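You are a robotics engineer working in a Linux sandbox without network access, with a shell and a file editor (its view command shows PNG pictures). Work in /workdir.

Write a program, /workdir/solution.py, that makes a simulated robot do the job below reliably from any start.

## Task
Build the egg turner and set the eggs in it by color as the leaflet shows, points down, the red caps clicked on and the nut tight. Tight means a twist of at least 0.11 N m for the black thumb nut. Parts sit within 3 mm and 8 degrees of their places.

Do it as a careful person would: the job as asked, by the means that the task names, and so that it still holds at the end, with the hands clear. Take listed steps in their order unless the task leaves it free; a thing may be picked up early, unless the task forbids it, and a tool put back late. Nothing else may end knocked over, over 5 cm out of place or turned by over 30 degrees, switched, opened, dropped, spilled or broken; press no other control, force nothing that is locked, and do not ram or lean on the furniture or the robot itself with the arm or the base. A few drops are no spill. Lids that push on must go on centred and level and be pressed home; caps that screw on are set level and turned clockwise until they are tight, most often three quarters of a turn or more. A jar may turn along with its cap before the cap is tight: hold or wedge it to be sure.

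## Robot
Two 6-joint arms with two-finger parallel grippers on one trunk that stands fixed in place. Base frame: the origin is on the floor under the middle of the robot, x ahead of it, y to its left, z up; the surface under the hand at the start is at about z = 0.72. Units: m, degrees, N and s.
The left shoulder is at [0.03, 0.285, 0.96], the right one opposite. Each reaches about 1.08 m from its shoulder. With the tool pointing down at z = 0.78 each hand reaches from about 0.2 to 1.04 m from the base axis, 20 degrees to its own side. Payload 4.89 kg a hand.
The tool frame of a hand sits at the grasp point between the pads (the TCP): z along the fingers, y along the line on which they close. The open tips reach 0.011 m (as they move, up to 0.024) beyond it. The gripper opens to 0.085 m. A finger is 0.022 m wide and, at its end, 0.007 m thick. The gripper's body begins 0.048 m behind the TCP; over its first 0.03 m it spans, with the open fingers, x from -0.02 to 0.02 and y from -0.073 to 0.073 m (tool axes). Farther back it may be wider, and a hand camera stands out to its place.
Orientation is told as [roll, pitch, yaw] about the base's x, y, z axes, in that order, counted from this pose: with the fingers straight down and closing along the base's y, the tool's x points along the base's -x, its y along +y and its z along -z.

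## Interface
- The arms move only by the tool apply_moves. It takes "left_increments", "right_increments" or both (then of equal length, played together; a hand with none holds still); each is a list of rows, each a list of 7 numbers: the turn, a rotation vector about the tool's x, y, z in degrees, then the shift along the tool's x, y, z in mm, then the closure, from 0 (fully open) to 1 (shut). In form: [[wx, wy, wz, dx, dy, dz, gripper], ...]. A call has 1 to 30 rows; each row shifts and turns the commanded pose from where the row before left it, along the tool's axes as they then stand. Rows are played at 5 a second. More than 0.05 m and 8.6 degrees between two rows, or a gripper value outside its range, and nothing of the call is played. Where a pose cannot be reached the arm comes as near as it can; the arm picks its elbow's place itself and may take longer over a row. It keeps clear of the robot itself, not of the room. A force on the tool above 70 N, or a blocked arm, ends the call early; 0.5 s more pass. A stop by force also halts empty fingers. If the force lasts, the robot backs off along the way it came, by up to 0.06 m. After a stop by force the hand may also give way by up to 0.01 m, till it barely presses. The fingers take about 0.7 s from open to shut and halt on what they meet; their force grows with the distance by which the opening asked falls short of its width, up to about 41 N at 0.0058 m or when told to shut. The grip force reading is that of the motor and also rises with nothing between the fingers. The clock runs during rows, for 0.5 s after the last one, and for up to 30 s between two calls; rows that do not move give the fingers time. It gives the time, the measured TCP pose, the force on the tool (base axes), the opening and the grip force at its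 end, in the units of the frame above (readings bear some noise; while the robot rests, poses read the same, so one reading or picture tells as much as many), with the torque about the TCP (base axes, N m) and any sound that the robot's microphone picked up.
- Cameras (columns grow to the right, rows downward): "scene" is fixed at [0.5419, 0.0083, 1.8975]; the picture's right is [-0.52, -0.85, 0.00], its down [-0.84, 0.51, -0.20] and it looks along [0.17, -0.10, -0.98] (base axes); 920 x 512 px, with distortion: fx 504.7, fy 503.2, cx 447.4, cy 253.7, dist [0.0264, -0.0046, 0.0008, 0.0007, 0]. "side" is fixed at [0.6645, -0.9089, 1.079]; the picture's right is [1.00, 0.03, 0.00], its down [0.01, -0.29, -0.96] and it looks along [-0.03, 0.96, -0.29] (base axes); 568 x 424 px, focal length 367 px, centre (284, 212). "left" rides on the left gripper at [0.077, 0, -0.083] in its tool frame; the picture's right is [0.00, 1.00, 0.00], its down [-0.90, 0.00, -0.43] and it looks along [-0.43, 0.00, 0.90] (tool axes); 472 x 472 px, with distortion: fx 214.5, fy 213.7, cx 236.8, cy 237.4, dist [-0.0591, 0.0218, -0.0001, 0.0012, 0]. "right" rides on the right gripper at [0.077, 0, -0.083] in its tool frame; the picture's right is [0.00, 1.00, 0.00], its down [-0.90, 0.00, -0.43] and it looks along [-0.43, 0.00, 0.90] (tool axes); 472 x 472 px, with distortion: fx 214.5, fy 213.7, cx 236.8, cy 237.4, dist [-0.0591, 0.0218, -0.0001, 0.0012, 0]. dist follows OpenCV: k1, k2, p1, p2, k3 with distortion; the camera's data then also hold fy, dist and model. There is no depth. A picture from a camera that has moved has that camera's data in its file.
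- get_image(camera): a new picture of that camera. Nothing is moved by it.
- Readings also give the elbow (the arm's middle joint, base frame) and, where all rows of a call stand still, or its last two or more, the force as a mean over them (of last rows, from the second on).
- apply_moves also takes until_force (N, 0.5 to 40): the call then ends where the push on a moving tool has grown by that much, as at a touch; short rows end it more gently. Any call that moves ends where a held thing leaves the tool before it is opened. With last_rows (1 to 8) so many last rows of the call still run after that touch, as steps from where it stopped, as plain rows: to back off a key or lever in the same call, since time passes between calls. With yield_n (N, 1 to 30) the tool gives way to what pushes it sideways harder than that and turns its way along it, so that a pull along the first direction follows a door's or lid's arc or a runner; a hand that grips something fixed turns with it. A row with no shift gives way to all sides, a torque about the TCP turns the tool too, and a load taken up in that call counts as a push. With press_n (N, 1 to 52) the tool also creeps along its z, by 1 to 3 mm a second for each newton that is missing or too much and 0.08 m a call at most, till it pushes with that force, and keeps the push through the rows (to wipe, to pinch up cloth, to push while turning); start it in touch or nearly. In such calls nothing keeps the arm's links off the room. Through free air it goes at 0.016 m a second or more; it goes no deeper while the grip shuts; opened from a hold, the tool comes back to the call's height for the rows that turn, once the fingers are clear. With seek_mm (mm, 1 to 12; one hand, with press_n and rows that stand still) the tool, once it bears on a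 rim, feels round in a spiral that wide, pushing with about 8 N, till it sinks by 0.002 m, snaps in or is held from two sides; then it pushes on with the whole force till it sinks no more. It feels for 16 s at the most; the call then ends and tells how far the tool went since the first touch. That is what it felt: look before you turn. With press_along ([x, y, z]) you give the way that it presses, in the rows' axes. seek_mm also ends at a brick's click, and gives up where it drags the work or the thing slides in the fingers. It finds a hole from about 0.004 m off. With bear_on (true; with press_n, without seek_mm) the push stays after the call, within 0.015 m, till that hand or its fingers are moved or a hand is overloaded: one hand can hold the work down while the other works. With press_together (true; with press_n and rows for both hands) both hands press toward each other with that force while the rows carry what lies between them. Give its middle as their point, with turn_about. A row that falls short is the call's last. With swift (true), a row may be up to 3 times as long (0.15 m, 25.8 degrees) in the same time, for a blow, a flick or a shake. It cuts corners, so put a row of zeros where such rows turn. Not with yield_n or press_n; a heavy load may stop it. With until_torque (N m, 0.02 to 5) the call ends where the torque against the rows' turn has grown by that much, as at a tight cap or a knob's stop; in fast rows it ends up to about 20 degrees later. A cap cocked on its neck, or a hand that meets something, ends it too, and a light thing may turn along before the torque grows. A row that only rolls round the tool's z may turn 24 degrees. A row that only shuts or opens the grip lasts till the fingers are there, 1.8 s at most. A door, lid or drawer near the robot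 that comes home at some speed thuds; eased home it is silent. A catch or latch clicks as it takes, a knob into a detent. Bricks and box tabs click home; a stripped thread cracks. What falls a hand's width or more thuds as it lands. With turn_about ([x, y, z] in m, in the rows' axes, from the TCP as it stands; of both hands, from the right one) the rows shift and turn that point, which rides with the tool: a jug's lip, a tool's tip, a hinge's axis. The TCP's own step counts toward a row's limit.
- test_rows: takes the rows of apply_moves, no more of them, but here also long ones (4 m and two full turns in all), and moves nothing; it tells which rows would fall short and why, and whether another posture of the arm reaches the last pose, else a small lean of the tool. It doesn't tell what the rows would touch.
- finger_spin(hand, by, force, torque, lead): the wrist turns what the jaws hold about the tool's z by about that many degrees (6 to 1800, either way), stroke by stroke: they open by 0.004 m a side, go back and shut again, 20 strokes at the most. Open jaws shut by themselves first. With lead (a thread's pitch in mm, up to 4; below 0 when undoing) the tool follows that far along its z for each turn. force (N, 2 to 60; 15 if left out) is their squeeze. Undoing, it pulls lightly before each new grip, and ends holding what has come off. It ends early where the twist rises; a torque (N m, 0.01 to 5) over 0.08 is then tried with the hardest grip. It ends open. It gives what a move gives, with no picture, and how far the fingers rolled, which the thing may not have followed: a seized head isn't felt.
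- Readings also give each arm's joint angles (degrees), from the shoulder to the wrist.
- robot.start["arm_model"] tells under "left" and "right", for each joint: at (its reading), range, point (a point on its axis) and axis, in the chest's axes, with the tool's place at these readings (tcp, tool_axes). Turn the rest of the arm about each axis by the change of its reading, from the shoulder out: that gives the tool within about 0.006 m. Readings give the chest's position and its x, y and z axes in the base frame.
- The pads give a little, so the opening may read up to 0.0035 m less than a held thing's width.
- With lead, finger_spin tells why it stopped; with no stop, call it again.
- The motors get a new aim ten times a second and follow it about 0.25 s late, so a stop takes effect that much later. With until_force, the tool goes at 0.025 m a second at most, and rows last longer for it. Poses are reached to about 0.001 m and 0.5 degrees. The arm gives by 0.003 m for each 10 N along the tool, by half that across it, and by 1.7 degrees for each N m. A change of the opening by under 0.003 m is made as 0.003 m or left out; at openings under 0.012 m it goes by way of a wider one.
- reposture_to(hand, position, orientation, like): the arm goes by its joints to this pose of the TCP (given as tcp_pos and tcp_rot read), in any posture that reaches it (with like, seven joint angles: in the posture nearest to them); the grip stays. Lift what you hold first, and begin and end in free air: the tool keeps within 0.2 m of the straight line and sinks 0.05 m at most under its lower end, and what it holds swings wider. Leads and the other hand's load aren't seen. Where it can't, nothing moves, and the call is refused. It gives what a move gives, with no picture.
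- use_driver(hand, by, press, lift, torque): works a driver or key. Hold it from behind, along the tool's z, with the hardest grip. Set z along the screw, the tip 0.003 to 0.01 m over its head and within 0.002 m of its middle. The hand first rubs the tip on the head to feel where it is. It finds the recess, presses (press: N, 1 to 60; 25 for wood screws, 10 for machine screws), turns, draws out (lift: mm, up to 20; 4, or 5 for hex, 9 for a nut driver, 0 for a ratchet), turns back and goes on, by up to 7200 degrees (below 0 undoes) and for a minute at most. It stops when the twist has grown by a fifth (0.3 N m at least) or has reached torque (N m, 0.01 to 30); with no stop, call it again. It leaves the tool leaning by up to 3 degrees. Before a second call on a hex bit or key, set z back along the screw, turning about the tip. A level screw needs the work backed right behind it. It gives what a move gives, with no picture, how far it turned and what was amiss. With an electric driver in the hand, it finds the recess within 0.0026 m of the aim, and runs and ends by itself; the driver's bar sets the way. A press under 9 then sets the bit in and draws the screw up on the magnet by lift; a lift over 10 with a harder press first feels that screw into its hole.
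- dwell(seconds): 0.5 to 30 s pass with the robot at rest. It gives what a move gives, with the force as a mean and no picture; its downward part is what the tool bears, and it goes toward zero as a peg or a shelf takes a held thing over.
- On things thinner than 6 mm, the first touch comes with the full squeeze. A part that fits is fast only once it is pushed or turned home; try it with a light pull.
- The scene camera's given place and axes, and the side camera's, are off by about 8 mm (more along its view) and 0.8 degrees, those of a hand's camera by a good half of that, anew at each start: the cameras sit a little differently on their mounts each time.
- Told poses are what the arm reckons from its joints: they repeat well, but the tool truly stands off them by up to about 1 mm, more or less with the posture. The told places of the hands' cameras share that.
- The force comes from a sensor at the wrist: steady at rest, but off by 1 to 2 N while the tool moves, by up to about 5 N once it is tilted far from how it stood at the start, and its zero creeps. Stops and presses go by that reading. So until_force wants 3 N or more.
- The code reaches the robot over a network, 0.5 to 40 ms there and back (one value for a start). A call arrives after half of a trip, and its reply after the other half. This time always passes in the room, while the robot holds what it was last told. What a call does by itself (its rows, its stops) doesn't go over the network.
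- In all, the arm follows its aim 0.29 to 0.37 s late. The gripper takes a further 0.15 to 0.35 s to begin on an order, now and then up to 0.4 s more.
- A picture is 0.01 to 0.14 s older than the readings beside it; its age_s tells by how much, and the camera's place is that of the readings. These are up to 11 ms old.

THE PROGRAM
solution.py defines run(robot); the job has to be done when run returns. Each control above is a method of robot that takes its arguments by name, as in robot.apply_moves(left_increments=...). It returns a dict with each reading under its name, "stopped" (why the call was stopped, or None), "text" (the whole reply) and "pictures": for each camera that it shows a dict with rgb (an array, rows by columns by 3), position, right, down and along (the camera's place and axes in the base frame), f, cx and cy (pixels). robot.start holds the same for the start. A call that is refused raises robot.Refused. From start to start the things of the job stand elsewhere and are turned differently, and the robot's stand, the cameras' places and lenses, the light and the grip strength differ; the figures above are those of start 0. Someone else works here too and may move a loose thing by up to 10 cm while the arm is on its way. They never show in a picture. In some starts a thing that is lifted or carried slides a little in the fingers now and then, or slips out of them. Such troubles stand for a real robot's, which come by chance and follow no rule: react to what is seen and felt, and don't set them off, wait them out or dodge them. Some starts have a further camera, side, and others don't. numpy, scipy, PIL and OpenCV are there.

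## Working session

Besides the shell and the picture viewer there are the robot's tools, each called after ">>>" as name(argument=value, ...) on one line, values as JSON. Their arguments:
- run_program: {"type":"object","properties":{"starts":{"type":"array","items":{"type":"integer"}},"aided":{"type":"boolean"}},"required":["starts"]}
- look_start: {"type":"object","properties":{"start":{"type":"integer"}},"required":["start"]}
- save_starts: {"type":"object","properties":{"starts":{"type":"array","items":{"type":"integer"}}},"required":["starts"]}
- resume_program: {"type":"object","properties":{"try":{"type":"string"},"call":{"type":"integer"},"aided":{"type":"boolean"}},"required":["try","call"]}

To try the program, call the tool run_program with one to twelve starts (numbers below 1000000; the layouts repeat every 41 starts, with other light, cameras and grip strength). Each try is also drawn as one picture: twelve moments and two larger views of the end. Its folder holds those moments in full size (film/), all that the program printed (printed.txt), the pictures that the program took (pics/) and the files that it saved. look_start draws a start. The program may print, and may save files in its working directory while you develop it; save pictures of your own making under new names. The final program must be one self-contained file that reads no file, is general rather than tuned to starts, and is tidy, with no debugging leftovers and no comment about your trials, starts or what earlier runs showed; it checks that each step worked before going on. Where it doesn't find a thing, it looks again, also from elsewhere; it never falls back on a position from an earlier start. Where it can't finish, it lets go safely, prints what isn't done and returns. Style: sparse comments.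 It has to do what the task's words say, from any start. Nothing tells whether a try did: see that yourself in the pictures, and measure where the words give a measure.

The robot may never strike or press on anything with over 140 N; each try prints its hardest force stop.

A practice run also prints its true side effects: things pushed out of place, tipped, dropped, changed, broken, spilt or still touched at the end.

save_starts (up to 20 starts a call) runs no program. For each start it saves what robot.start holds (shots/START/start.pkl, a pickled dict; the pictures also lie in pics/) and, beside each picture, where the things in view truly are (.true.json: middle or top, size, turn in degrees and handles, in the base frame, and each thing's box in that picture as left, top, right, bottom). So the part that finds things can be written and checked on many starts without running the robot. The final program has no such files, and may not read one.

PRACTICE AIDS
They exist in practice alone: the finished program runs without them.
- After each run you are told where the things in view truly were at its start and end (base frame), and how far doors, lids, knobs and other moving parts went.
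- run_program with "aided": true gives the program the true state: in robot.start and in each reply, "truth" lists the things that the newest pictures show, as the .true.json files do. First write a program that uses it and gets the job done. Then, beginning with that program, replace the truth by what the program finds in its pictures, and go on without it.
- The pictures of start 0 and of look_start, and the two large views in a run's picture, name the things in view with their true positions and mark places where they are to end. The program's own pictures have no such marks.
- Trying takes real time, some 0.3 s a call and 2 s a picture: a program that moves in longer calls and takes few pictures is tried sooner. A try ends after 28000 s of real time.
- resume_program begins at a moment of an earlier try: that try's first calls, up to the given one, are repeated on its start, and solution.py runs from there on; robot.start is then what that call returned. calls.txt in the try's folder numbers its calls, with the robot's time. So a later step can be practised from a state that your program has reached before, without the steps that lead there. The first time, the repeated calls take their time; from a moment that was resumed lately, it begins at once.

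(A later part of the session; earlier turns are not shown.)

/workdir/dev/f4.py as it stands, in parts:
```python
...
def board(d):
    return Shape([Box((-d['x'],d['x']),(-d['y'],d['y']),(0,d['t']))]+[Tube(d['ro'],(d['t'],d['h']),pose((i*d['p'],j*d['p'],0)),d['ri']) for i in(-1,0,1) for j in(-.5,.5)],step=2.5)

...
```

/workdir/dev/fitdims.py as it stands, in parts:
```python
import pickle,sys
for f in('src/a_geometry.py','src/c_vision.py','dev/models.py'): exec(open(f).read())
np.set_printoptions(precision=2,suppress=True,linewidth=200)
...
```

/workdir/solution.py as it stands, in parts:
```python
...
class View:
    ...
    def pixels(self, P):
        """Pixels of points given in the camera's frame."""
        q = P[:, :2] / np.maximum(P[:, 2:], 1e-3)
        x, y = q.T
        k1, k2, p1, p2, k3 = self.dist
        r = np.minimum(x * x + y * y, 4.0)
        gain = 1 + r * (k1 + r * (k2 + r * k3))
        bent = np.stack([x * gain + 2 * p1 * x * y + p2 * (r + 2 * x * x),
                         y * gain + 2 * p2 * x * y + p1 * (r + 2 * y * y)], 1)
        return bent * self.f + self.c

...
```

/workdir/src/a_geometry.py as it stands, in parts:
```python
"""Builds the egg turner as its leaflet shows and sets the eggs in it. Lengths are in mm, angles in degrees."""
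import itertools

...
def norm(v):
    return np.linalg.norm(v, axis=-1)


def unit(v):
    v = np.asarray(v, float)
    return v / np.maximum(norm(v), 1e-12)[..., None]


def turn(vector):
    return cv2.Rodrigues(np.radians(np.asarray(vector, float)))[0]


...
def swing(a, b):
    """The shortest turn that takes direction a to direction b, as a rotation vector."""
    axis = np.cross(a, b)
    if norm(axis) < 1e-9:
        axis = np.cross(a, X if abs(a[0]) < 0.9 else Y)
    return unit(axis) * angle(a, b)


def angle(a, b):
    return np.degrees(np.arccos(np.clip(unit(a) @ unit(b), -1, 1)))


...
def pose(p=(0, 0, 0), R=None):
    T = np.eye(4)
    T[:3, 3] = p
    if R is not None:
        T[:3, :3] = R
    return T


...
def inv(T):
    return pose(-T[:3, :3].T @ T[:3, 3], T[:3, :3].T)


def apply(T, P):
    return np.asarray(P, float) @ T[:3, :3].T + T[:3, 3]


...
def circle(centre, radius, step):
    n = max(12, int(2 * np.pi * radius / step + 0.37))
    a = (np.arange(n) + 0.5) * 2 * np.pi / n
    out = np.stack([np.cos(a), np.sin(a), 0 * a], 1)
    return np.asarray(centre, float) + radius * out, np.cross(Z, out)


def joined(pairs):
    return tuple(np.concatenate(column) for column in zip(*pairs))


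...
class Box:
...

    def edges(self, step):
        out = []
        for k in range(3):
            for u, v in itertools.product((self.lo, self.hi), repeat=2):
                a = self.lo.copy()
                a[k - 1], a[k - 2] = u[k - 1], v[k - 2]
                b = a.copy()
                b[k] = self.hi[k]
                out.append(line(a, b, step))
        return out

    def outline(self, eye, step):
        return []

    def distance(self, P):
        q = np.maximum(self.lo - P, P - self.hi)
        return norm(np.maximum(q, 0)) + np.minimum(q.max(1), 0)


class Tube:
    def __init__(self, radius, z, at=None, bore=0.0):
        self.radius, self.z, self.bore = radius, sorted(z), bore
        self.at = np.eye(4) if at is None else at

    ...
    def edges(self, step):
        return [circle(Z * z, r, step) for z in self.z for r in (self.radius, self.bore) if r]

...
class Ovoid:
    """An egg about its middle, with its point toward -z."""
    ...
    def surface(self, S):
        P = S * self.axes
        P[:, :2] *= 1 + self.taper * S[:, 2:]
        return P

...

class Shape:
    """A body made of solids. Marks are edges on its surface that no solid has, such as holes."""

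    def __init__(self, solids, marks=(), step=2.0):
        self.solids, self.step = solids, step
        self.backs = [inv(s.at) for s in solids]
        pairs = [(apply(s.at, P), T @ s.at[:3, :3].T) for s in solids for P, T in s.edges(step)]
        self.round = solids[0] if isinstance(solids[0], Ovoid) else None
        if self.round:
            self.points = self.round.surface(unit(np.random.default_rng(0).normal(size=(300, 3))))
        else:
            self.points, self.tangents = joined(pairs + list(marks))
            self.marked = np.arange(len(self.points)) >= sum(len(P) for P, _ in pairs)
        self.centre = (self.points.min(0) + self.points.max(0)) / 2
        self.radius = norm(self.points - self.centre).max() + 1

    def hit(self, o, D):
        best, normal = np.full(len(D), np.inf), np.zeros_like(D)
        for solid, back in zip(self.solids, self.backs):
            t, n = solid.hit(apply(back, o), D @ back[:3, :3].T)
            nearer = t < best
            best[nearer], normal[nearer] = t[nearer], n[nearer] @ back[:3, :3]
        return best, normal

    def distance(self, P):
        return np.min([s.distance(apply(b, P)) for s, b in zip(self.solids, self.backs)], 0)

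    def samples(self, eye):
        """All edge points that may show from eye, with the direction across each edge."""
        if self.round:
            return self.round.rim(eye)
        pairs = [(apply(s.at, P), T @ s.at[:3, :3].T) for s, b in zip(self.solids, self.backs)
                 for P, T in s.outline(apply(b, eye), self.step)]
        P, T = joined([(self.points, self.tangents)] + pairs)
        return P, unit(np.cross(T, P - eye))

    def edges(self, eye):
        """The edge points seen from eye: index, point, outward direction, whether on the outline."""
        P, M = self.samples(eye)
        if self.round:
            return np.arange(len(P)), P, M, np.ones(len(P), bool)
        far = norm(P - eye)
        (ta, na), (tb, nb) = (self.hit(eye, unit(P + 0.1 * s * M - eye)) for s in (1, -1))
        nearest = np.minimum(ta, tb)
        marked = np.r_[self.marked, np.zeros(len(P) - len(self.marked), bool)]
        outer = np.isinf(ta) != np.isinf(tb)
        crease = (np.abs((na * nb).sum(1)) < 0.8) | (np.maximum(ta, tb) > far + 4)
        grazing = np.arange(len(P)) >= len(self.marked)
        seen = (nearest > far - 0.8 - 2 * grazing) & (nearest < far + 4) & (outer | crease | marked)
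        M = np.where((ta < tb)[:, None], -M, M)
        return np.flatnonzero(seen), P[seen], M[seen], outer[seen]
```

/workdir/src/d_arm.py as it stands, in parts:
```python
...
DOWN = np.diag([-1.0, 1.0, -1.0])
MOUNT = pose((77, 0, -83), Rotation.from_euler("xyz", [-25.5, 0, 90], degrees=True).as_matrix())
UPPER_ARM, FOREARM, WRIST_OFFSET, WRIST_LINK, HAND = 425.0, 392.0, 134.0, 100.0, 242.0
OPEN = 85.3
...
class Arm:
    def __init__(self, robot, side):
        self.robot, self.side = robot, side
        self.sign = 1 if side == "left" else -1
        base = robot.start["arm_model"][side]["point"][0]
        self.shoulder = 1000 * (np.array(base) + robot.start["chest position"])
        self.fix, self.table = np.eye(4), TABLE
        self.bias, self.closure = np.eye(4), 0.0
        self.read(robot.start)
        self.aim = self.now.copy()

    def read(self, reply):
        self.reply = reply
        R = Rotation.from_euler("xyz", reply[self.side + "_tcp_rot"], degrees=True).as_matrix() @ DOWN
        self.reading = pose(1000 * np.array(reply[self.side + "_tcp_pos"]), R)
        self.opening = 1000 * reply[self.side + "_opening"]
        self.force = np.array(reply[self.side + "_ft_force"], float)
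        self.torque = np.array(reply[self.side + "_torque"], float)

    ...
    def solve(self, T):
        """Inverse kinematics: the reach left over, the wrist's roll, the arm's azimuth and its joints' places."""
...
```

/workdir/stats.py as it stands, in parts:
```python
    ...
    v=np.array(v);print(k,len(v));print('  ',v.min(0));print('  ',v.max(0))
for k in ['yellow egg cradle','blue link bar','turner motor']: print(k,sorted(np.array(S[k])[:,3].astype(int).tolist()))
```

View /tmp/a.png

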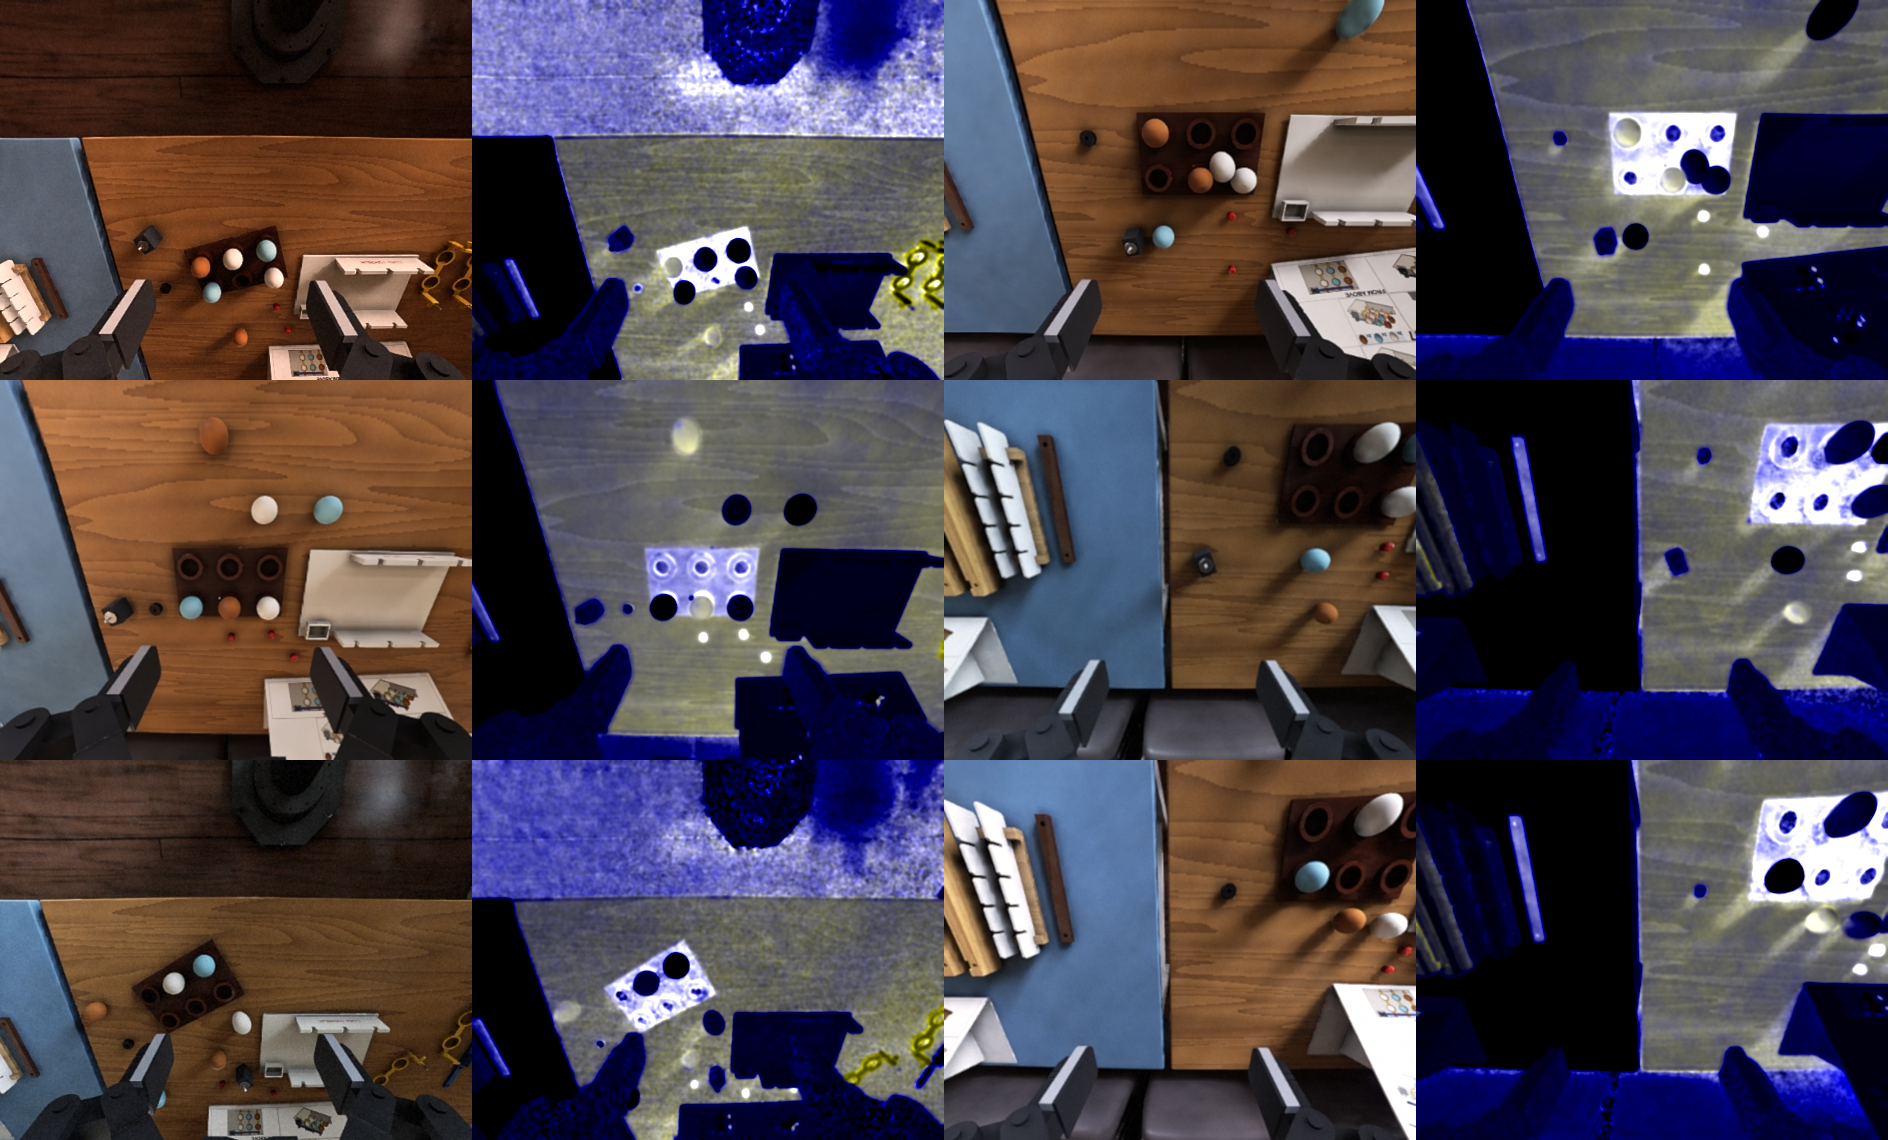

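```bash
cd /workdir
python3 - <<'EOF'
import re
s=open('src/a_geometry.py').read()
s=s.replace('''    def __init__(self, radius, z, at=None, bore=0.0):
        self.radius, self.z, self.bore = radius, sorted(z), bore
''','''    def __init__(self, radius, z, at=None, bore=0.0, rims=None):
        self.radius, self.z, self.bore, self.rims = radius, sorted(z), bore, z if rims is None else rims
''').replace("for z in self.z for r in (self.radius, self.bore) if r]","for z in self.rims for r in (self.radius, self.bore) if r]")
open('src/a_geometry.py','w').write(s)
EOF
cat > src/b_models.py <<'EOF'


# ---------------------------------------------------------------- the things

SLOTS = (-35.0, 35.0, 105.0)
EGG_ORDER = ("white", "blue", "brown")
LINK_X, POCKET_Y, RING_X = 75.0, -105.0, 37.0
PLATE, CRADLE_SEAT, TRUNNION, PIN_TOP, STUD_TOP, BAR_SEAT, BAR_TOP = 6.0, 20.0, 35.0, 64.0, 76.0, 65.0, 72.0
EGG_IN_RING, EGG_IN_CUP = 24.3, 38.3
CUPS = [(x, y) for x in (-75.0, 0.0, 75.0) for y in (-37.5, 37.5)]
OPEN = 85.3


def frame_shape():
    solids = [Box((-94, 94), (-142, 142), (1, PLATE))]
    ends = np.r_[-65, np.add.outer(SLOTS, (-4.6, 4.6)).ravel(), 135].reshape(-1, 2)
    for s in (1, -1):
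        solids += [Box((s * 80, s * 88), (-65, 135), (PLATE, 51.5))]
        solids += [Box((s * 80, s * 88), end, (51.5, 62)) for end in ends]
        solids += [Box(LINK_X + s * np.array([15.7, 18.7]), POCKET_Y + np.array([-23.7, 23.7]), (PLATE, 22)),
                   Box(LINK_X + np.array([-15.7, 15.7]), POCKET_Y + s * np.array([20.7, 23.7]), (PLATE, 22))]
    return Shape(solids, step=3.0)


def cradle_shape():
    solids = [Box((-15, 15), (-7, 7), (0, 8)), Tube(3, (45, PIN_TOP), pose(X * LINK_X))]
    for s in (1, -1):
        solids += [Tube(23, (0, 8), pose(X * s * RING_X), bore=17), Box((s * 59, s * 72), (-7, 7), (0, 8)),
                   Box((s * 72, s * 78), (-9, 9), (0, 45)), Tube(3.5, (s * 78, s * 94), pose(Z * TRUNNION, turn(Y * 90)))]
    return Shape(solids)


def finger_drop(opening):
    """How much farther the pads stand out than when the jaws are wide open."""
    return np.sqrt(57.5 ** 2 - (opening / 2 - 5.65) ** 2) - 44


def pad_boxes(opening):
    h, d = opening / 2, finger_drop(opening)
    return [Box((-11, 11), (s * h, s * (h + 7)), (d - 26.5, d + 10.5)) for s in (1, -1)]


@functools.lru_cache(None)
def gripper_shape(opening):
    h, d = opening / 2, finger_drop(opening)
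    solids = pad_boxes(opening) + [Box((-30, 30), (-40, 40), (-90, -66)), Tube(42, (-150, -88))]
    for s in (1, -1):
        solids += [Box((-8, 8), (s * (h + 7), s * (h + 14)), (d - 27, d - 6)),
                   Box((-14, 14), (s * (h + 2), s * (h + 31)), (d - 46, d - 26))]
        for a, b, half in (((0, s * 13.2, -77.5), (0, s * (h + 7.5), d - 33.5), 19.5),
                           ((0, s * (31.2 + 0.73 * h), d - 87), (0, s * (h + 25.5), d - 40), 14)):
            link = np.subtract(b, a)
            solids.append(Box((-half, half), (-6, 6), (-6, norm(link) + 6), pose(a, turn(swing(Z, link)))))
    return Shape(solids, step=4.0)


class Kind:
    """Period is the turn after which it looks the same (0: round); rests are the ways it can lie; above
    steel it has not its own colour."""

    def __init__(self, name, shape, colour, period, rests=(), steel=np.inf):
        self.name, self.shape, self.colour, self.period, self.steel = name, shape, colour, period, steel
        self.rests = []
        for R in map(turn, ((0, 0, 0), *rests)):
            self.rests.append(pose(Z * -(shape.points @ R[2]).min(), R))
        if not shape.round:
            self.rests[0] = np.eye(4)


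EGG_SHAPE = Shape([Ovoid(21.4, 28.5, 0.07)])
FRAME = Kind("frame", frame_shape(), "white", 360)
LEAFLET = Kind("leaflet", Shape([Box((0, 3), (-205, 205), (0, 300), pose(R=turn(Y * 30))),
                                 Box((5, 150), (-205, 205), (0, 3))], step=8.0), "white", 360)
BOARD = Kind("egg board", Shape([Box((-110, 110), (-72, 72), (0, 8))]
                                + [Tube(24, (8, 24), pose((x, y, 0)), bore=18) for x, y in CUPS], step=3.0), "board", 180)
CRADLE = Kind("cradle", cradle_shape(), "yellow", 180, [X * 110.7, X * -110.7], steel=45.1)
MOTOR = Kind("motor", Shape([Box((-20, 20), (-15, 15), (0, 53)), Tube(10, (53, 59)), Tube(3, (59, STUD_TOP))], step=1.5),
             "black", 180, [X * 90, Y * 90], steel=53.1)
BAR = Kind("link bar", Shape([Box((-114, 114), (-7, 7), (0, 7)), Box((-20, 20), (-3, 3), (7, 22))],
                             [circle((x, 0, 7), 3.75, 1.2) for x in (-105, -35, 35, 105)]), "navy", 180, [X * 90])
CAP = Kind("cap", Shape([Tube(8, (0, 12.5)), Tube(5, (12.5, 16), rims=(16,))], step=1.0), "red", 0, [X * 90, X * 180])
NUT = Kind("thumb nut", Shape([Tube(13, (0, 13), bore=3)], step=1.0), "black", 0, [X * 90])
EGGS = [Kind(colour + " egg", EGG_SHAPE, colour, 0, [X * 90]) for colour in EGG_ORDER]


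class Thing:
    def __init__(self, kind, at):
        self.kind, self.shape, self.at = kind, kind.shape, at
        self.seat = None

    @property
    def middle(self):
        return apply(self.at, self.shape.centre)

    @property
    def lean(self):
        return angle(self.at[:3, 2], Z)

    def distance(self, P):
        return self.shape.distance(apply(inv(self.at), P))
EOF
sed -i 's/^import itertools/import functools\nimport itertools/' src/a_geometry.py; sed -i '/^OPEN = 85.3/d' src/d_arm.py
cat > src/c_vision.py <<'EOF'


# ---------------------------------------------------------------- pictures

MOUNT = pose((77, 0, -83), Rotation.from_euler("xyz", [-25.5, 0, 90], degrees=True).as_matrix())

# Against the table's wood: log red/green, log blue/green, their spread, and the range of log brightness.
TINTS = {"wood": (0.02, -0.02, 0.14, -1.6, 0.8), "white": (-0.35, 0.48, 0.14, -0.1, 2.0),
         "blue": (-0.68, 0.62, 0.14, -0.3, 2.0), "navy": (-0.9, 1.2, 0.2, -2.2, -0.3),
         "red": (0.9, 0.25, 0.22, -2.4, 0.0), "board": (0.25, 0.27, 0.15, -2.6, -1.1),
         "black": (-0.28, 0.5, 0.17, -3.0, -0.75), "yellow": (-0.03, -0.75, 0.22, -1.2, 1.2)}


class Camera:
    """What is known of one hand's camera: how it truly sits on its mount and how it shows the wood."""

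    def __init__(self):
        self.fix, self.wood = np.eye(4), np.array([0.4, -0.54])


class View:
    def __init__(self, picture, camera, opening):
        self.image = np.asarray(picture["rgb"]).astype(np.float32)
        self.size = np.array(self.image.shape[1::-1])
        axes = np.array([picture["right"], picture["down"], picture["along"]], float).T
        self.told = pose(1000 * np.array(picture["position"]), Rotation.from_matrix(axes).as_matrix())
        self.f = np.array([picture["f"], picture.get("fy", picture["f"])], float)
        self.c = np.array([picture["cx"], picture["cy"]], float) - 0.5
        self.dist = np.array(picture.get("dist", np.zeros(5)), float)
        self.camera, self.opening = camera, opening
        self.tool = self.told @ inv(MOUNT)
        self.tints, self.maps = self.against_wood(), {}

    @property
    def at(self):
        return self.told @ self.camera.fix

    @property
    def eye(self):
        return self.at[:3, 3]

    def against_wood(self):
        logs = np.log(cv2.GaussianBlur(self.image, (0, 0), 0.7) + 4)
        tints = np.dstack([logs[..., 0] - logs[..., 1], logs[..., 2] - logs[..., 1], logs[..., 1]])
        some = tints[::3, ::3].reshape(-1, 3)
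        wood = np.r_[self.camera.wood, np.percentile(some[:, 2], 90) - 0.9]
        for reach in (0.3, 0.2, 0.12):
            near = (norm(some[:, :2] - wood[:2]) < reach) & (some[:, 2] > 3.2)
            if near.mean() > 0.02:
                wood = np.median(some[near], 0)
        self.camera.wood = (self.camera.wood + wood[:2]) / 2
        return tints - wood.astype(np.float32)

    def colour(self, name):
        """For each pixel, how likely it shows that colour."""
        if not self.maps:
            a, b, light = np.moveaxis(self.tints, 2, 0)
            costs = np.array([((a - ta) ** 2 + (b - tb) ** 2) / spread ** 2
                              + ((light - np.clip(light, low, high)) / 0.2) ** 2
                              for ta, tb, spread, low, high in TINTS.values()])
            odds = np.exp((costs.min(0) - costs) / 3)
            self.maps = dict(zip(TINTS, odds / odds.sum(0)))
            warmth = cv2.GaussianBlur(a + 0.35 * b + 0.05 * light, (0, 0), 1.0)
            self.maps["brown"] = self.maps["wood"] * np.clip(warmth / 0.11, 0, 1)
        return self.maps[name]

    def pixels(self, P):
        """Pixels of points given in the camera's frame."""
        x, y = (P[:, :2] / np.maximum(P[:, 2:], 1e-3)).T
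        k1, k2, p1, p2, k3 = self.dist
        r = np.minimum(x * x + y * y, 4.0)
        gain = 1 + r * (k1 + r * (k2 + r * k3))
        bent = np.stack([x * gain + 2 * p1 * x * y + p2 * (r + 2 * x * x),
                         y * gain + 2 * p2 * x * y + p1 * (r + 2 * y * y)], 1)
        return bent * self.f + self.c

    def project(self, P):
        return self.pixels(apply(inv(self.at), np.atleast_2d(P)))

    def rays(self, uv):
        K = np.array([[self.f[0], 0, self.c[0]], [0, self.f[1], self.c[1]], [0, 0, 1]])
        q = cv2.undistortPoints(np.asarray(uv, float).reshape(-1, 1, 2), K, self.dist)[:, 0]
        return unit(np.c_[q, np.ones(len(q))]) @ self.at[:3, :3].T

    def inside(self, uv, margin=4):
        return ((uv > margin) & (uv < self.size - 1 - margin)).all(-1)

    def cover(self, things, grow=1):
        """A half-size picture of the distance to the nearest of the gripper and the things."""
        width, height = self.size // 2
        depth = np.full((height, width), 1e4, np.float32)
        for shape, at in [(gripper_shape(round(self.opening)), self.tool)] + [(t.shape, t.at) for t in things]:
            key = (id(shape), np.round(inv(self.at) @ at, 4).tobytes())
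            if key not in self.maps:
                self.maps[key] = self.depth_of(shape, at, width, height)
            depth = np.minimum(depth, self.maps[key])
        return cv2.erode(depth, np.ones((2 * grow + 1,) * 2, np.uint8))

    def depth_of(self, shape, at, width, height):
        depth = np.full((height, width), 1e4, np.float32)
        for solid, back in zip(shape.solids, shape.backs):
            P = apply(inv(self.at) @ at @ solid.at, solid.corners())
            if P[:, 2].max() < 1:
                continue
            uv = self.pixels(P) / 2
            lo = np.clip(uv.min(0) - 4, 0, (width, height)).astype(int) if P[:, 2].min() > 1 else (0, 0)
            hi = np.clip(uv.max(0) + 5, 0, (width, height)).astype(int) if P[:, 2].min() > 1 else (width, height)
            window = depth[lo[1]:hi[1], lo[0]:hi[0]]
            if window.size:
                local = back @ inv(at)
                D = self.rays(2 * np.dstack(np.meshgrid(range(lo[0], hi[0]), range(lo[1], hi[1]))))
                t = solid.hit(apply(local, self.eye), D @ local[:3, :3].T)[0]
                np.minimum(window, t.reshape(window.shape), out=window, casting="unsafe")
        return depth

    def shows(self, P, cover):
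        """Which points of the room are in the picture and not hidden, and their pixels."""
        local = apply(inv(self.at), P)
        uv = self.pixels(local)
        free = sample(cover, uv / 2, cv2.INTER_NEAREST) > norm(local) - 2.5
        return free & self.inside(uv) & (local[:, 2] > 20), uv


def sample(image, uv, how=cv2.INTER_LINEAR):
    uv = np.asarray(uv, np.float32)
    grid = uv.reshape(-1, 2)
    grid = np.vstack([grid, np.zeros((256 - len(grid) % 256, 2), np.float32)]).reshape(-1, 256, 2)
    out = cv2.remap(image, grid, None, how, borderMode=cv2.BORDER_REPLICATE)
    return out.reshape(-1, *image.shape[2:])[:uv.size // 2].reshape(*uv.shape[:-1], *image.shape[2:])


class Edges:
    """A thing's edges in one view, each paired with the picture's edge nearest across it."""

    def __init__(self, view, thing, cover, reach):
        self.view, back = view, inv(view.at)
        P, M, outer = thing.shape.edges(apply(inv(thing.at), view.eye))
        self.count = outer.sum()
        keep = (outer | (reach < 3)) & view.shows(apply(thing.at, P), cover)[0]
        self.points, self.outer = P[keep], outer[keep]
        self.tinted = self.outer & (self.points[:, 2] < thing.kind.steel)
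        P, M = apply(back @ thing.at, self.points), M[keep] @ (back @ thing.at)[:3, :3].T
        uv = view.pixels(P)
        along = unit(view.pixels(P + 0.2 * unit(np.cross(M, P))) - uv)
        n = np.stack([-along[:, 1], along[:, 0]], 1)
        n *= np.sign(((view.pixels(P + 0.2 * M) - uv) * n).sum(1))[:, None]
        t = np.arange(-reach - 2, reach + 2.01, 0.5)
        grid = uv[:, None] + t[:, None] * n[:, None]
        profile = sum(sample(view.image, grid + s * along[:, None]) for s in (-0.8, 0, 0.8)) / 3
        slope = 2 * norm(ndimage.gaussian_filter1d(np.log(profile + 40) * 120, 1.2, axis=1, order=1, mode="nearest"))
        own = sample(view.colour(thing.kind.colour), grid)
        step = own[:, :-8] - own[:, 8:]
        peak = (slope[:, 4:-4] >= slope[:, 3:-5]) & (slope[:, 4:-4] > slope[:, 5:-3])
        score = np.sqrt(slope[:, 4:-4]) * peak * np.exp(-0.5 * (t[4:-4] / reach) ** 2)
        score *= np.where(self.tinted[:, None], np.clip(step, 0.1, 1), 1)
        rows, k = np.arange(len(P)), score.argmax(1)
        a, b, c = (slope[rows, k + j] for j in (3, 4, 5))
        self.offset = t[k + 4] + 0.25 * np.clip((a - c) / np.minimum(a - 2 * b + c, -1e-6), -1, 1)
        self.found, self.normal = uv + self.offset[:, None] * n, n
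        self.strength, self.step = b * (score[rows, k] > 0), step[rows, k]
        self.weight = np.clip(self.strength / 8 - 0.2, 0, 1) * np.where(self.tinted, np.clip(2 * self.step, 0.3, 1), 0.5)
        self.weight *= np.minimum(1, thing.shape.step * view.f[0] / norm(P) / 1.5)

    def terms(self, at):
        """Misses in pixels, and their rates for shifts and turns of the thing (room axes) and of the camera."""
        view = self.view
        W = apply(at, self.points)
        P = apply(inv(view.at), W)
        uv = view.pixels(P)
        g = np.stack([((view.pixels(P + 0.01 * e) - uv) * self.normal).sum(1) * 100 for e in (X, Y, Z)], 1)
        G = g @ view.at[:3, :3].T
        return (((uv - self.found) * self.normal).sum(1), np.hstack([G, np.radians(np.cross(W - at[:3, 3], G))]),
                -np.hstack([g, np.radians(np.cross(P, g))]))


def robust_step(J, miss, weight, prior, gone, scale):
    step = np.zeros(len(gone))
    for _ in range(6):
        w = weight / (1 + ((miss + J @ step) / scale) ** 2)
        H = (J.T * w) @ J + prior
        step = -np.linalg.solve(H, (J.T * w) @ miss + prior @ gone)
    return step, H


def moved(T, by):
    return pose(T[:3, 3] + by[:3], turn(by[3:]) @ T[:3, :3])


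def stiffness(give, axes=np.eye(3)):
    both = np.kron(np.eye(2), axes)
    return both @ np.diag(1 / np.asarray(give, float) ** 2) @ both.T


class Fit:
    """Moves a copy of the thing till its edges lie on the pictures' edges, against a prior's stiffness."""

    def __init__(self, thing, views, prior, others=(), reaches=(6, 4, 2.5, 1.5), covers=None):
        self.thing, gone = Thing(thing.kind, thing.at), np.zeros(6)
        covers = covers or [v.cover([t for t in others if t is not thing]) for v in views]
        for reach in reaches:
            self.edges = [Edges(v, self.thing, cover, reach) for v, cover in zip(views, covers)]
            miss, J, _ = joined(e.terms(self.at) for e in self.edges)
            weight = np.concatenate([e.weight for e in self.edges])
            step, H = robust_step(J, miss, weight, prior, gone, max(0.35, reach / 4))
            self.thing.at, gone = moved(self.at, step), gone + step
        miss += J @ step
        tinted, contrast, strength = joined((e.tinted, e.step, e.strength) for e in self.edges)
        good = np.exp(-0.5 * (miss / 0.7) ** 2) * np.clip(strength / 3 - 0.5, 0, 1)
        self.seen = sum(e.outer.sum() / max(e.count, 1) for e in self.edges)
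        self.sharp = good[tinted].sum() / (tinted.sum() + 3)
        self.score = (good * np.clip(contrast / 0.35, 0, 1))[tinted].sum() / (tinted.sum() + 3)
        self.cost = weight @ np.log1p((miss / 0.35) ** 2) / max(weight.sum(), 1e-6)
        self.doubt = np.sqrt(np.diag(np.linalg.inv(H)))

    @property
    def at(self):
        return self.thing.at
EOF
python3 - <<'EOF'
s=open('/workdir/src/a_geometry.py').read()
s=s.replace('''    def outline(self, eye, step):
        return []

    def distance(self, P):
        q = np.maximum(self.lo''','''    def outline(self, eye, step):
        return []

    def corners(self):
        return np.array(list(itertools.product(*zip(self.lo, self.hi))))

    def distance(self, P):
        q = np.maximum(self.lo''')
s=s.replace('''    def distance(self, P):
        r = norm(P[:, :2])''','''    def corners(self):
        return np.array(list(itertools.product(*[(-self.radius, self.radius)] * 2, self.z)))

    def distance(self, P):
        r = norm(P[:, :2])''')
s=s.replace('''    def edges(self, step):
        return []

    def outline(self, eye, step):
        return []

    def rim(''','''    def corners(self):
        return np.array(list(itertools.product((-1, 1), repeat=3))) * self.axes

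    def rim(''')
i=s.index('class Shape:')
s=s[:i]+'''class Shape:
    """A body made of solids. Marks are edges on its surface that no solid has, such as holes."""

    def __init__(self, solids, marks=(), step=2.0):
        self.solids, self.step = solids, step
        self.backs = [inv(s.at) for s in solids]
        self.round = solids[0] if isinstance(solids[0], Ovoid) else None
        if self.round:
            self.points = self.round.surface(unit(np.random.default_rng(0).normal(size=(400, 3))))
        else:
            pairs = [(apply(s.at, P), T @ s.at[:3, :3].T) for s in solids for P, T in s.edges(step)]
            self.points, self.tangents = joined(pairs + list(marks))
            self.marked = np.arange(len(self.points)) >= sum(len(P) for P, _ in pairs)
        self.centre = np.zeros(3) if self.round else (self.points.min(0) + self.points.max(0)) / 2
        self.radius = norm(self.points - self.centre).max() + 1
        self.last = np.full(3, np.inf), None

    def hit(self, o, D):
        best, normal = np.full(len(D), np.inf), np.zeros_like(D)
        for solid, back in zip(self.solids, self.backs):
            t, n = solid.hit(apply(back, o), D @ back[:3, :3].T)
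            nearer = t < best
            best[nearer], normal[nearer] = t[nearer], n[nearer] @ back[:3, :3]
        return best, normal

    def distance(self, P):
        return np.min([s.distance(apply(b, P)) for s, b in zip(self.solids, self.backs)], 0)

    def edges(self, eye):
        """The edge points seen from eye, the outward direction across each, and whether it is on the outline."""
        if self.round:
            P, M = self.round.rim(eye)
            return P, M, np.ones(len(P), bool)
        sides = [(apply(s.at, P), T @ s.at[:3, :3].T) for s, b in zip(self.solids, self.backs)
                 for P, T in s.outline(apply(b, eye), self.step)]
        P, T = joined([(self.points, self.tangents)] + sides)
        M, far = unit(np.cross(T, P - eye)), norm(P - eye)
        (ta, na), (tb, nb) = (self.hit(eye, unit(P + 0.1 * s * M - eye)) for s in (1, -1))
        nearest = np.minimum(ta, tb)
        marked = np.r_[self.marked, np.zeros(len(P) - len(self.marked), bool)]
        outer = np.isinf(ta) != np.isinf(tb)
        crease = (np.abs((na * nb).sum(1)) < 0.8) | (np.maximum(ta, tb) > far + 4)
        grazing = np.arange(len(P)) >= len(self.marked)
        seen = (nearest > far - 0.8 - 2 * grazing) & (nearest < far + 4) & (outer | crease | marked)
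        return P[seen], np.where((ta < tb)[:, None], -M, M)[seen], outer[seen]
'''
s=s.replace("        self.last = np.full(3, np.inf), None\n","")
open('/workdir/src/a_geometry.py','w').write(s)
s=open('/workdir/src/d_arm.py').read()
s=s.replace('MOUNT = pose((77, 0, -83), Rotation.from_euler("xyz", [-25.5, 0, 90], degrees=True).as_matrix())\n','')
open('/workdir/src/d_arm.py','w').write(s)
EOF
cat > dev/lib.py <<'EOF'
import pickle,sys,glob,time,json,os
for f in sorted(glob.glob('/workdir/src/*.py')): exec(compile(open(f).read(),f,'exec'))
np.set_printoptions(precision=2,suppress=True,linewidth=200)
def load(path,cams=None):
    log=pickle.load(open(path,'rb')); cams=cams or {'left':Camera(),'right':Camera()}
    V=[]
    for l in log:
        v=View(l['pic'],cams[l['side']],l['read'][l['side']+'_opening']*1000); v.side,v.tag,v.truth=l['side'],l['tag'],l.get('truth'); V.append(v)
    return V,cams
def grid(ims,cols,out='/tmp/a.png'):
    ims=list(ims)
    while len(ims)%cols: ims.append(ims[0]*0)
    cv2.imwrite(out,np.vstack([np.hstack(ims[i:i+cols]) for i in range(0,len(ims),cols)])[...,::-1])
def draw(v,things,size=500,pad=15,full=False,text='',others=(),all_edges=True,gamma=0.7):
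    pts=[]
    for t in things:
        P,M,o=t.shape.edges(apply(inv(t.at),v.eye)); ok,uv=v.shows(apply(t.at,P),v.cover([x for x in others if x is not t])); k=v.inside(uv,0)&(apply(inv(v.at)@t.at,P)[:,2]>10)&(o|all_edges); pts.append((uv[k],o[k],ok[k]))
    uv,o,ok=joined(pts) if pts else (np.zeros((0,2)),[],[])
    lo,hi=(np.zeros(2),v.size*1.) if full or not len(uv) else (np.maximum(uv.min(0)-pad,0),np.minimum(uv.max(0)+pad,471)); s=size/(hi-lo).max()
    im=cv2.warpAffine((255*(v.image/255.)**gamma).astype(np.uint8),np.array([[s,0,-lo[0]*s],[0,s,-lo[1]*s]]),(size,size),flags=cv2.INTER_CUBIC)
    for p,a,k in zip((uv-lo)*s,o,ok): cv2.circle(im,(int(p[0]*16),int(p[1]*16)),9 if full else 14,((0,255,0) if a else (255,0,255)) if k else (255,0,0),-1,cv2.LINE_AA,4)
    cv2.putText(im,text,(4,14),0,0.5,(255,255,0),1); return im
PAL=dict(wood=(120,90,50),white=(255,255,255),blue=(120,220,255),navy=(0,0,255),red=(255,0,0),board=(90,0,60),black=(0,0,0),yellow=(255,255,0),brown=(135,40,-50))
def classes(v): return np.clip(sum(v.colour(k)[...,None]*np.array(c) for k,c in PAL.items()),0,255).astype(np.uint8)
KINDS={'cradle':CRADLE,'motor':MOTOR,'bar':BAR,'cap':CAP,'nut':NUT,'frame':FRAME,'board':BOARD}
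def true_things(truth):
    out=[]
    for t in truth:
        w=t['name'].split(); k=EGGS[EGG_ORDER.index(w[0])] if w[-1]=='egg' else KINDS[w[-1]]
        R=turn(Z*(t['yaw']+90*(k in(CRADLE,FRAME)))); c=np.array(t['centre'])*1000
        th=Thing(k,pose(c-R@k.shape.centre*(1,1,1) - (0,0,0),R)); th.tilt=t['tilt']; out.append(th)
    return out
EOF
cat > dev/v1.py <<'EOF'
exec(open('/workdir/dev/lib.py').read())
ims=[]
for n,i in ((9,3),(14,5),(17,5),(24,4),(25,5),(39,7)):
    V,c=load(f'runs/005_start{n}/log.pkl'); v=V[i]; t=time.time(); C=classes(v); t1=time.time(); cov=v.cover([]); print(t1-t,time.time()-t1)
    im=v.image.astype(np.uint8); cs,_=cv2.findContours(cv2.resize((cov<1000).astype(np.uint8),None,fx=2,fy=2),cv2.RETR_LIST,cv2.CHAIN_APPROX_NONE); cv2.drawContours(im,cs,-1,(0,255,0),1)
    ims+=[im,C]
grid(ims,4)
EOF
python3 dev/v1.py
```

```text
0.07622456550598145 0.04699873924255371
0.049108028411865234 0.03372073173522949
0.04833579063415527 0.03337407112121582
0.051413536071777344 0.03423762321472168
0.08066511154174805 0.063995361328125
0.04964089393615723 0.033460140228271484
```

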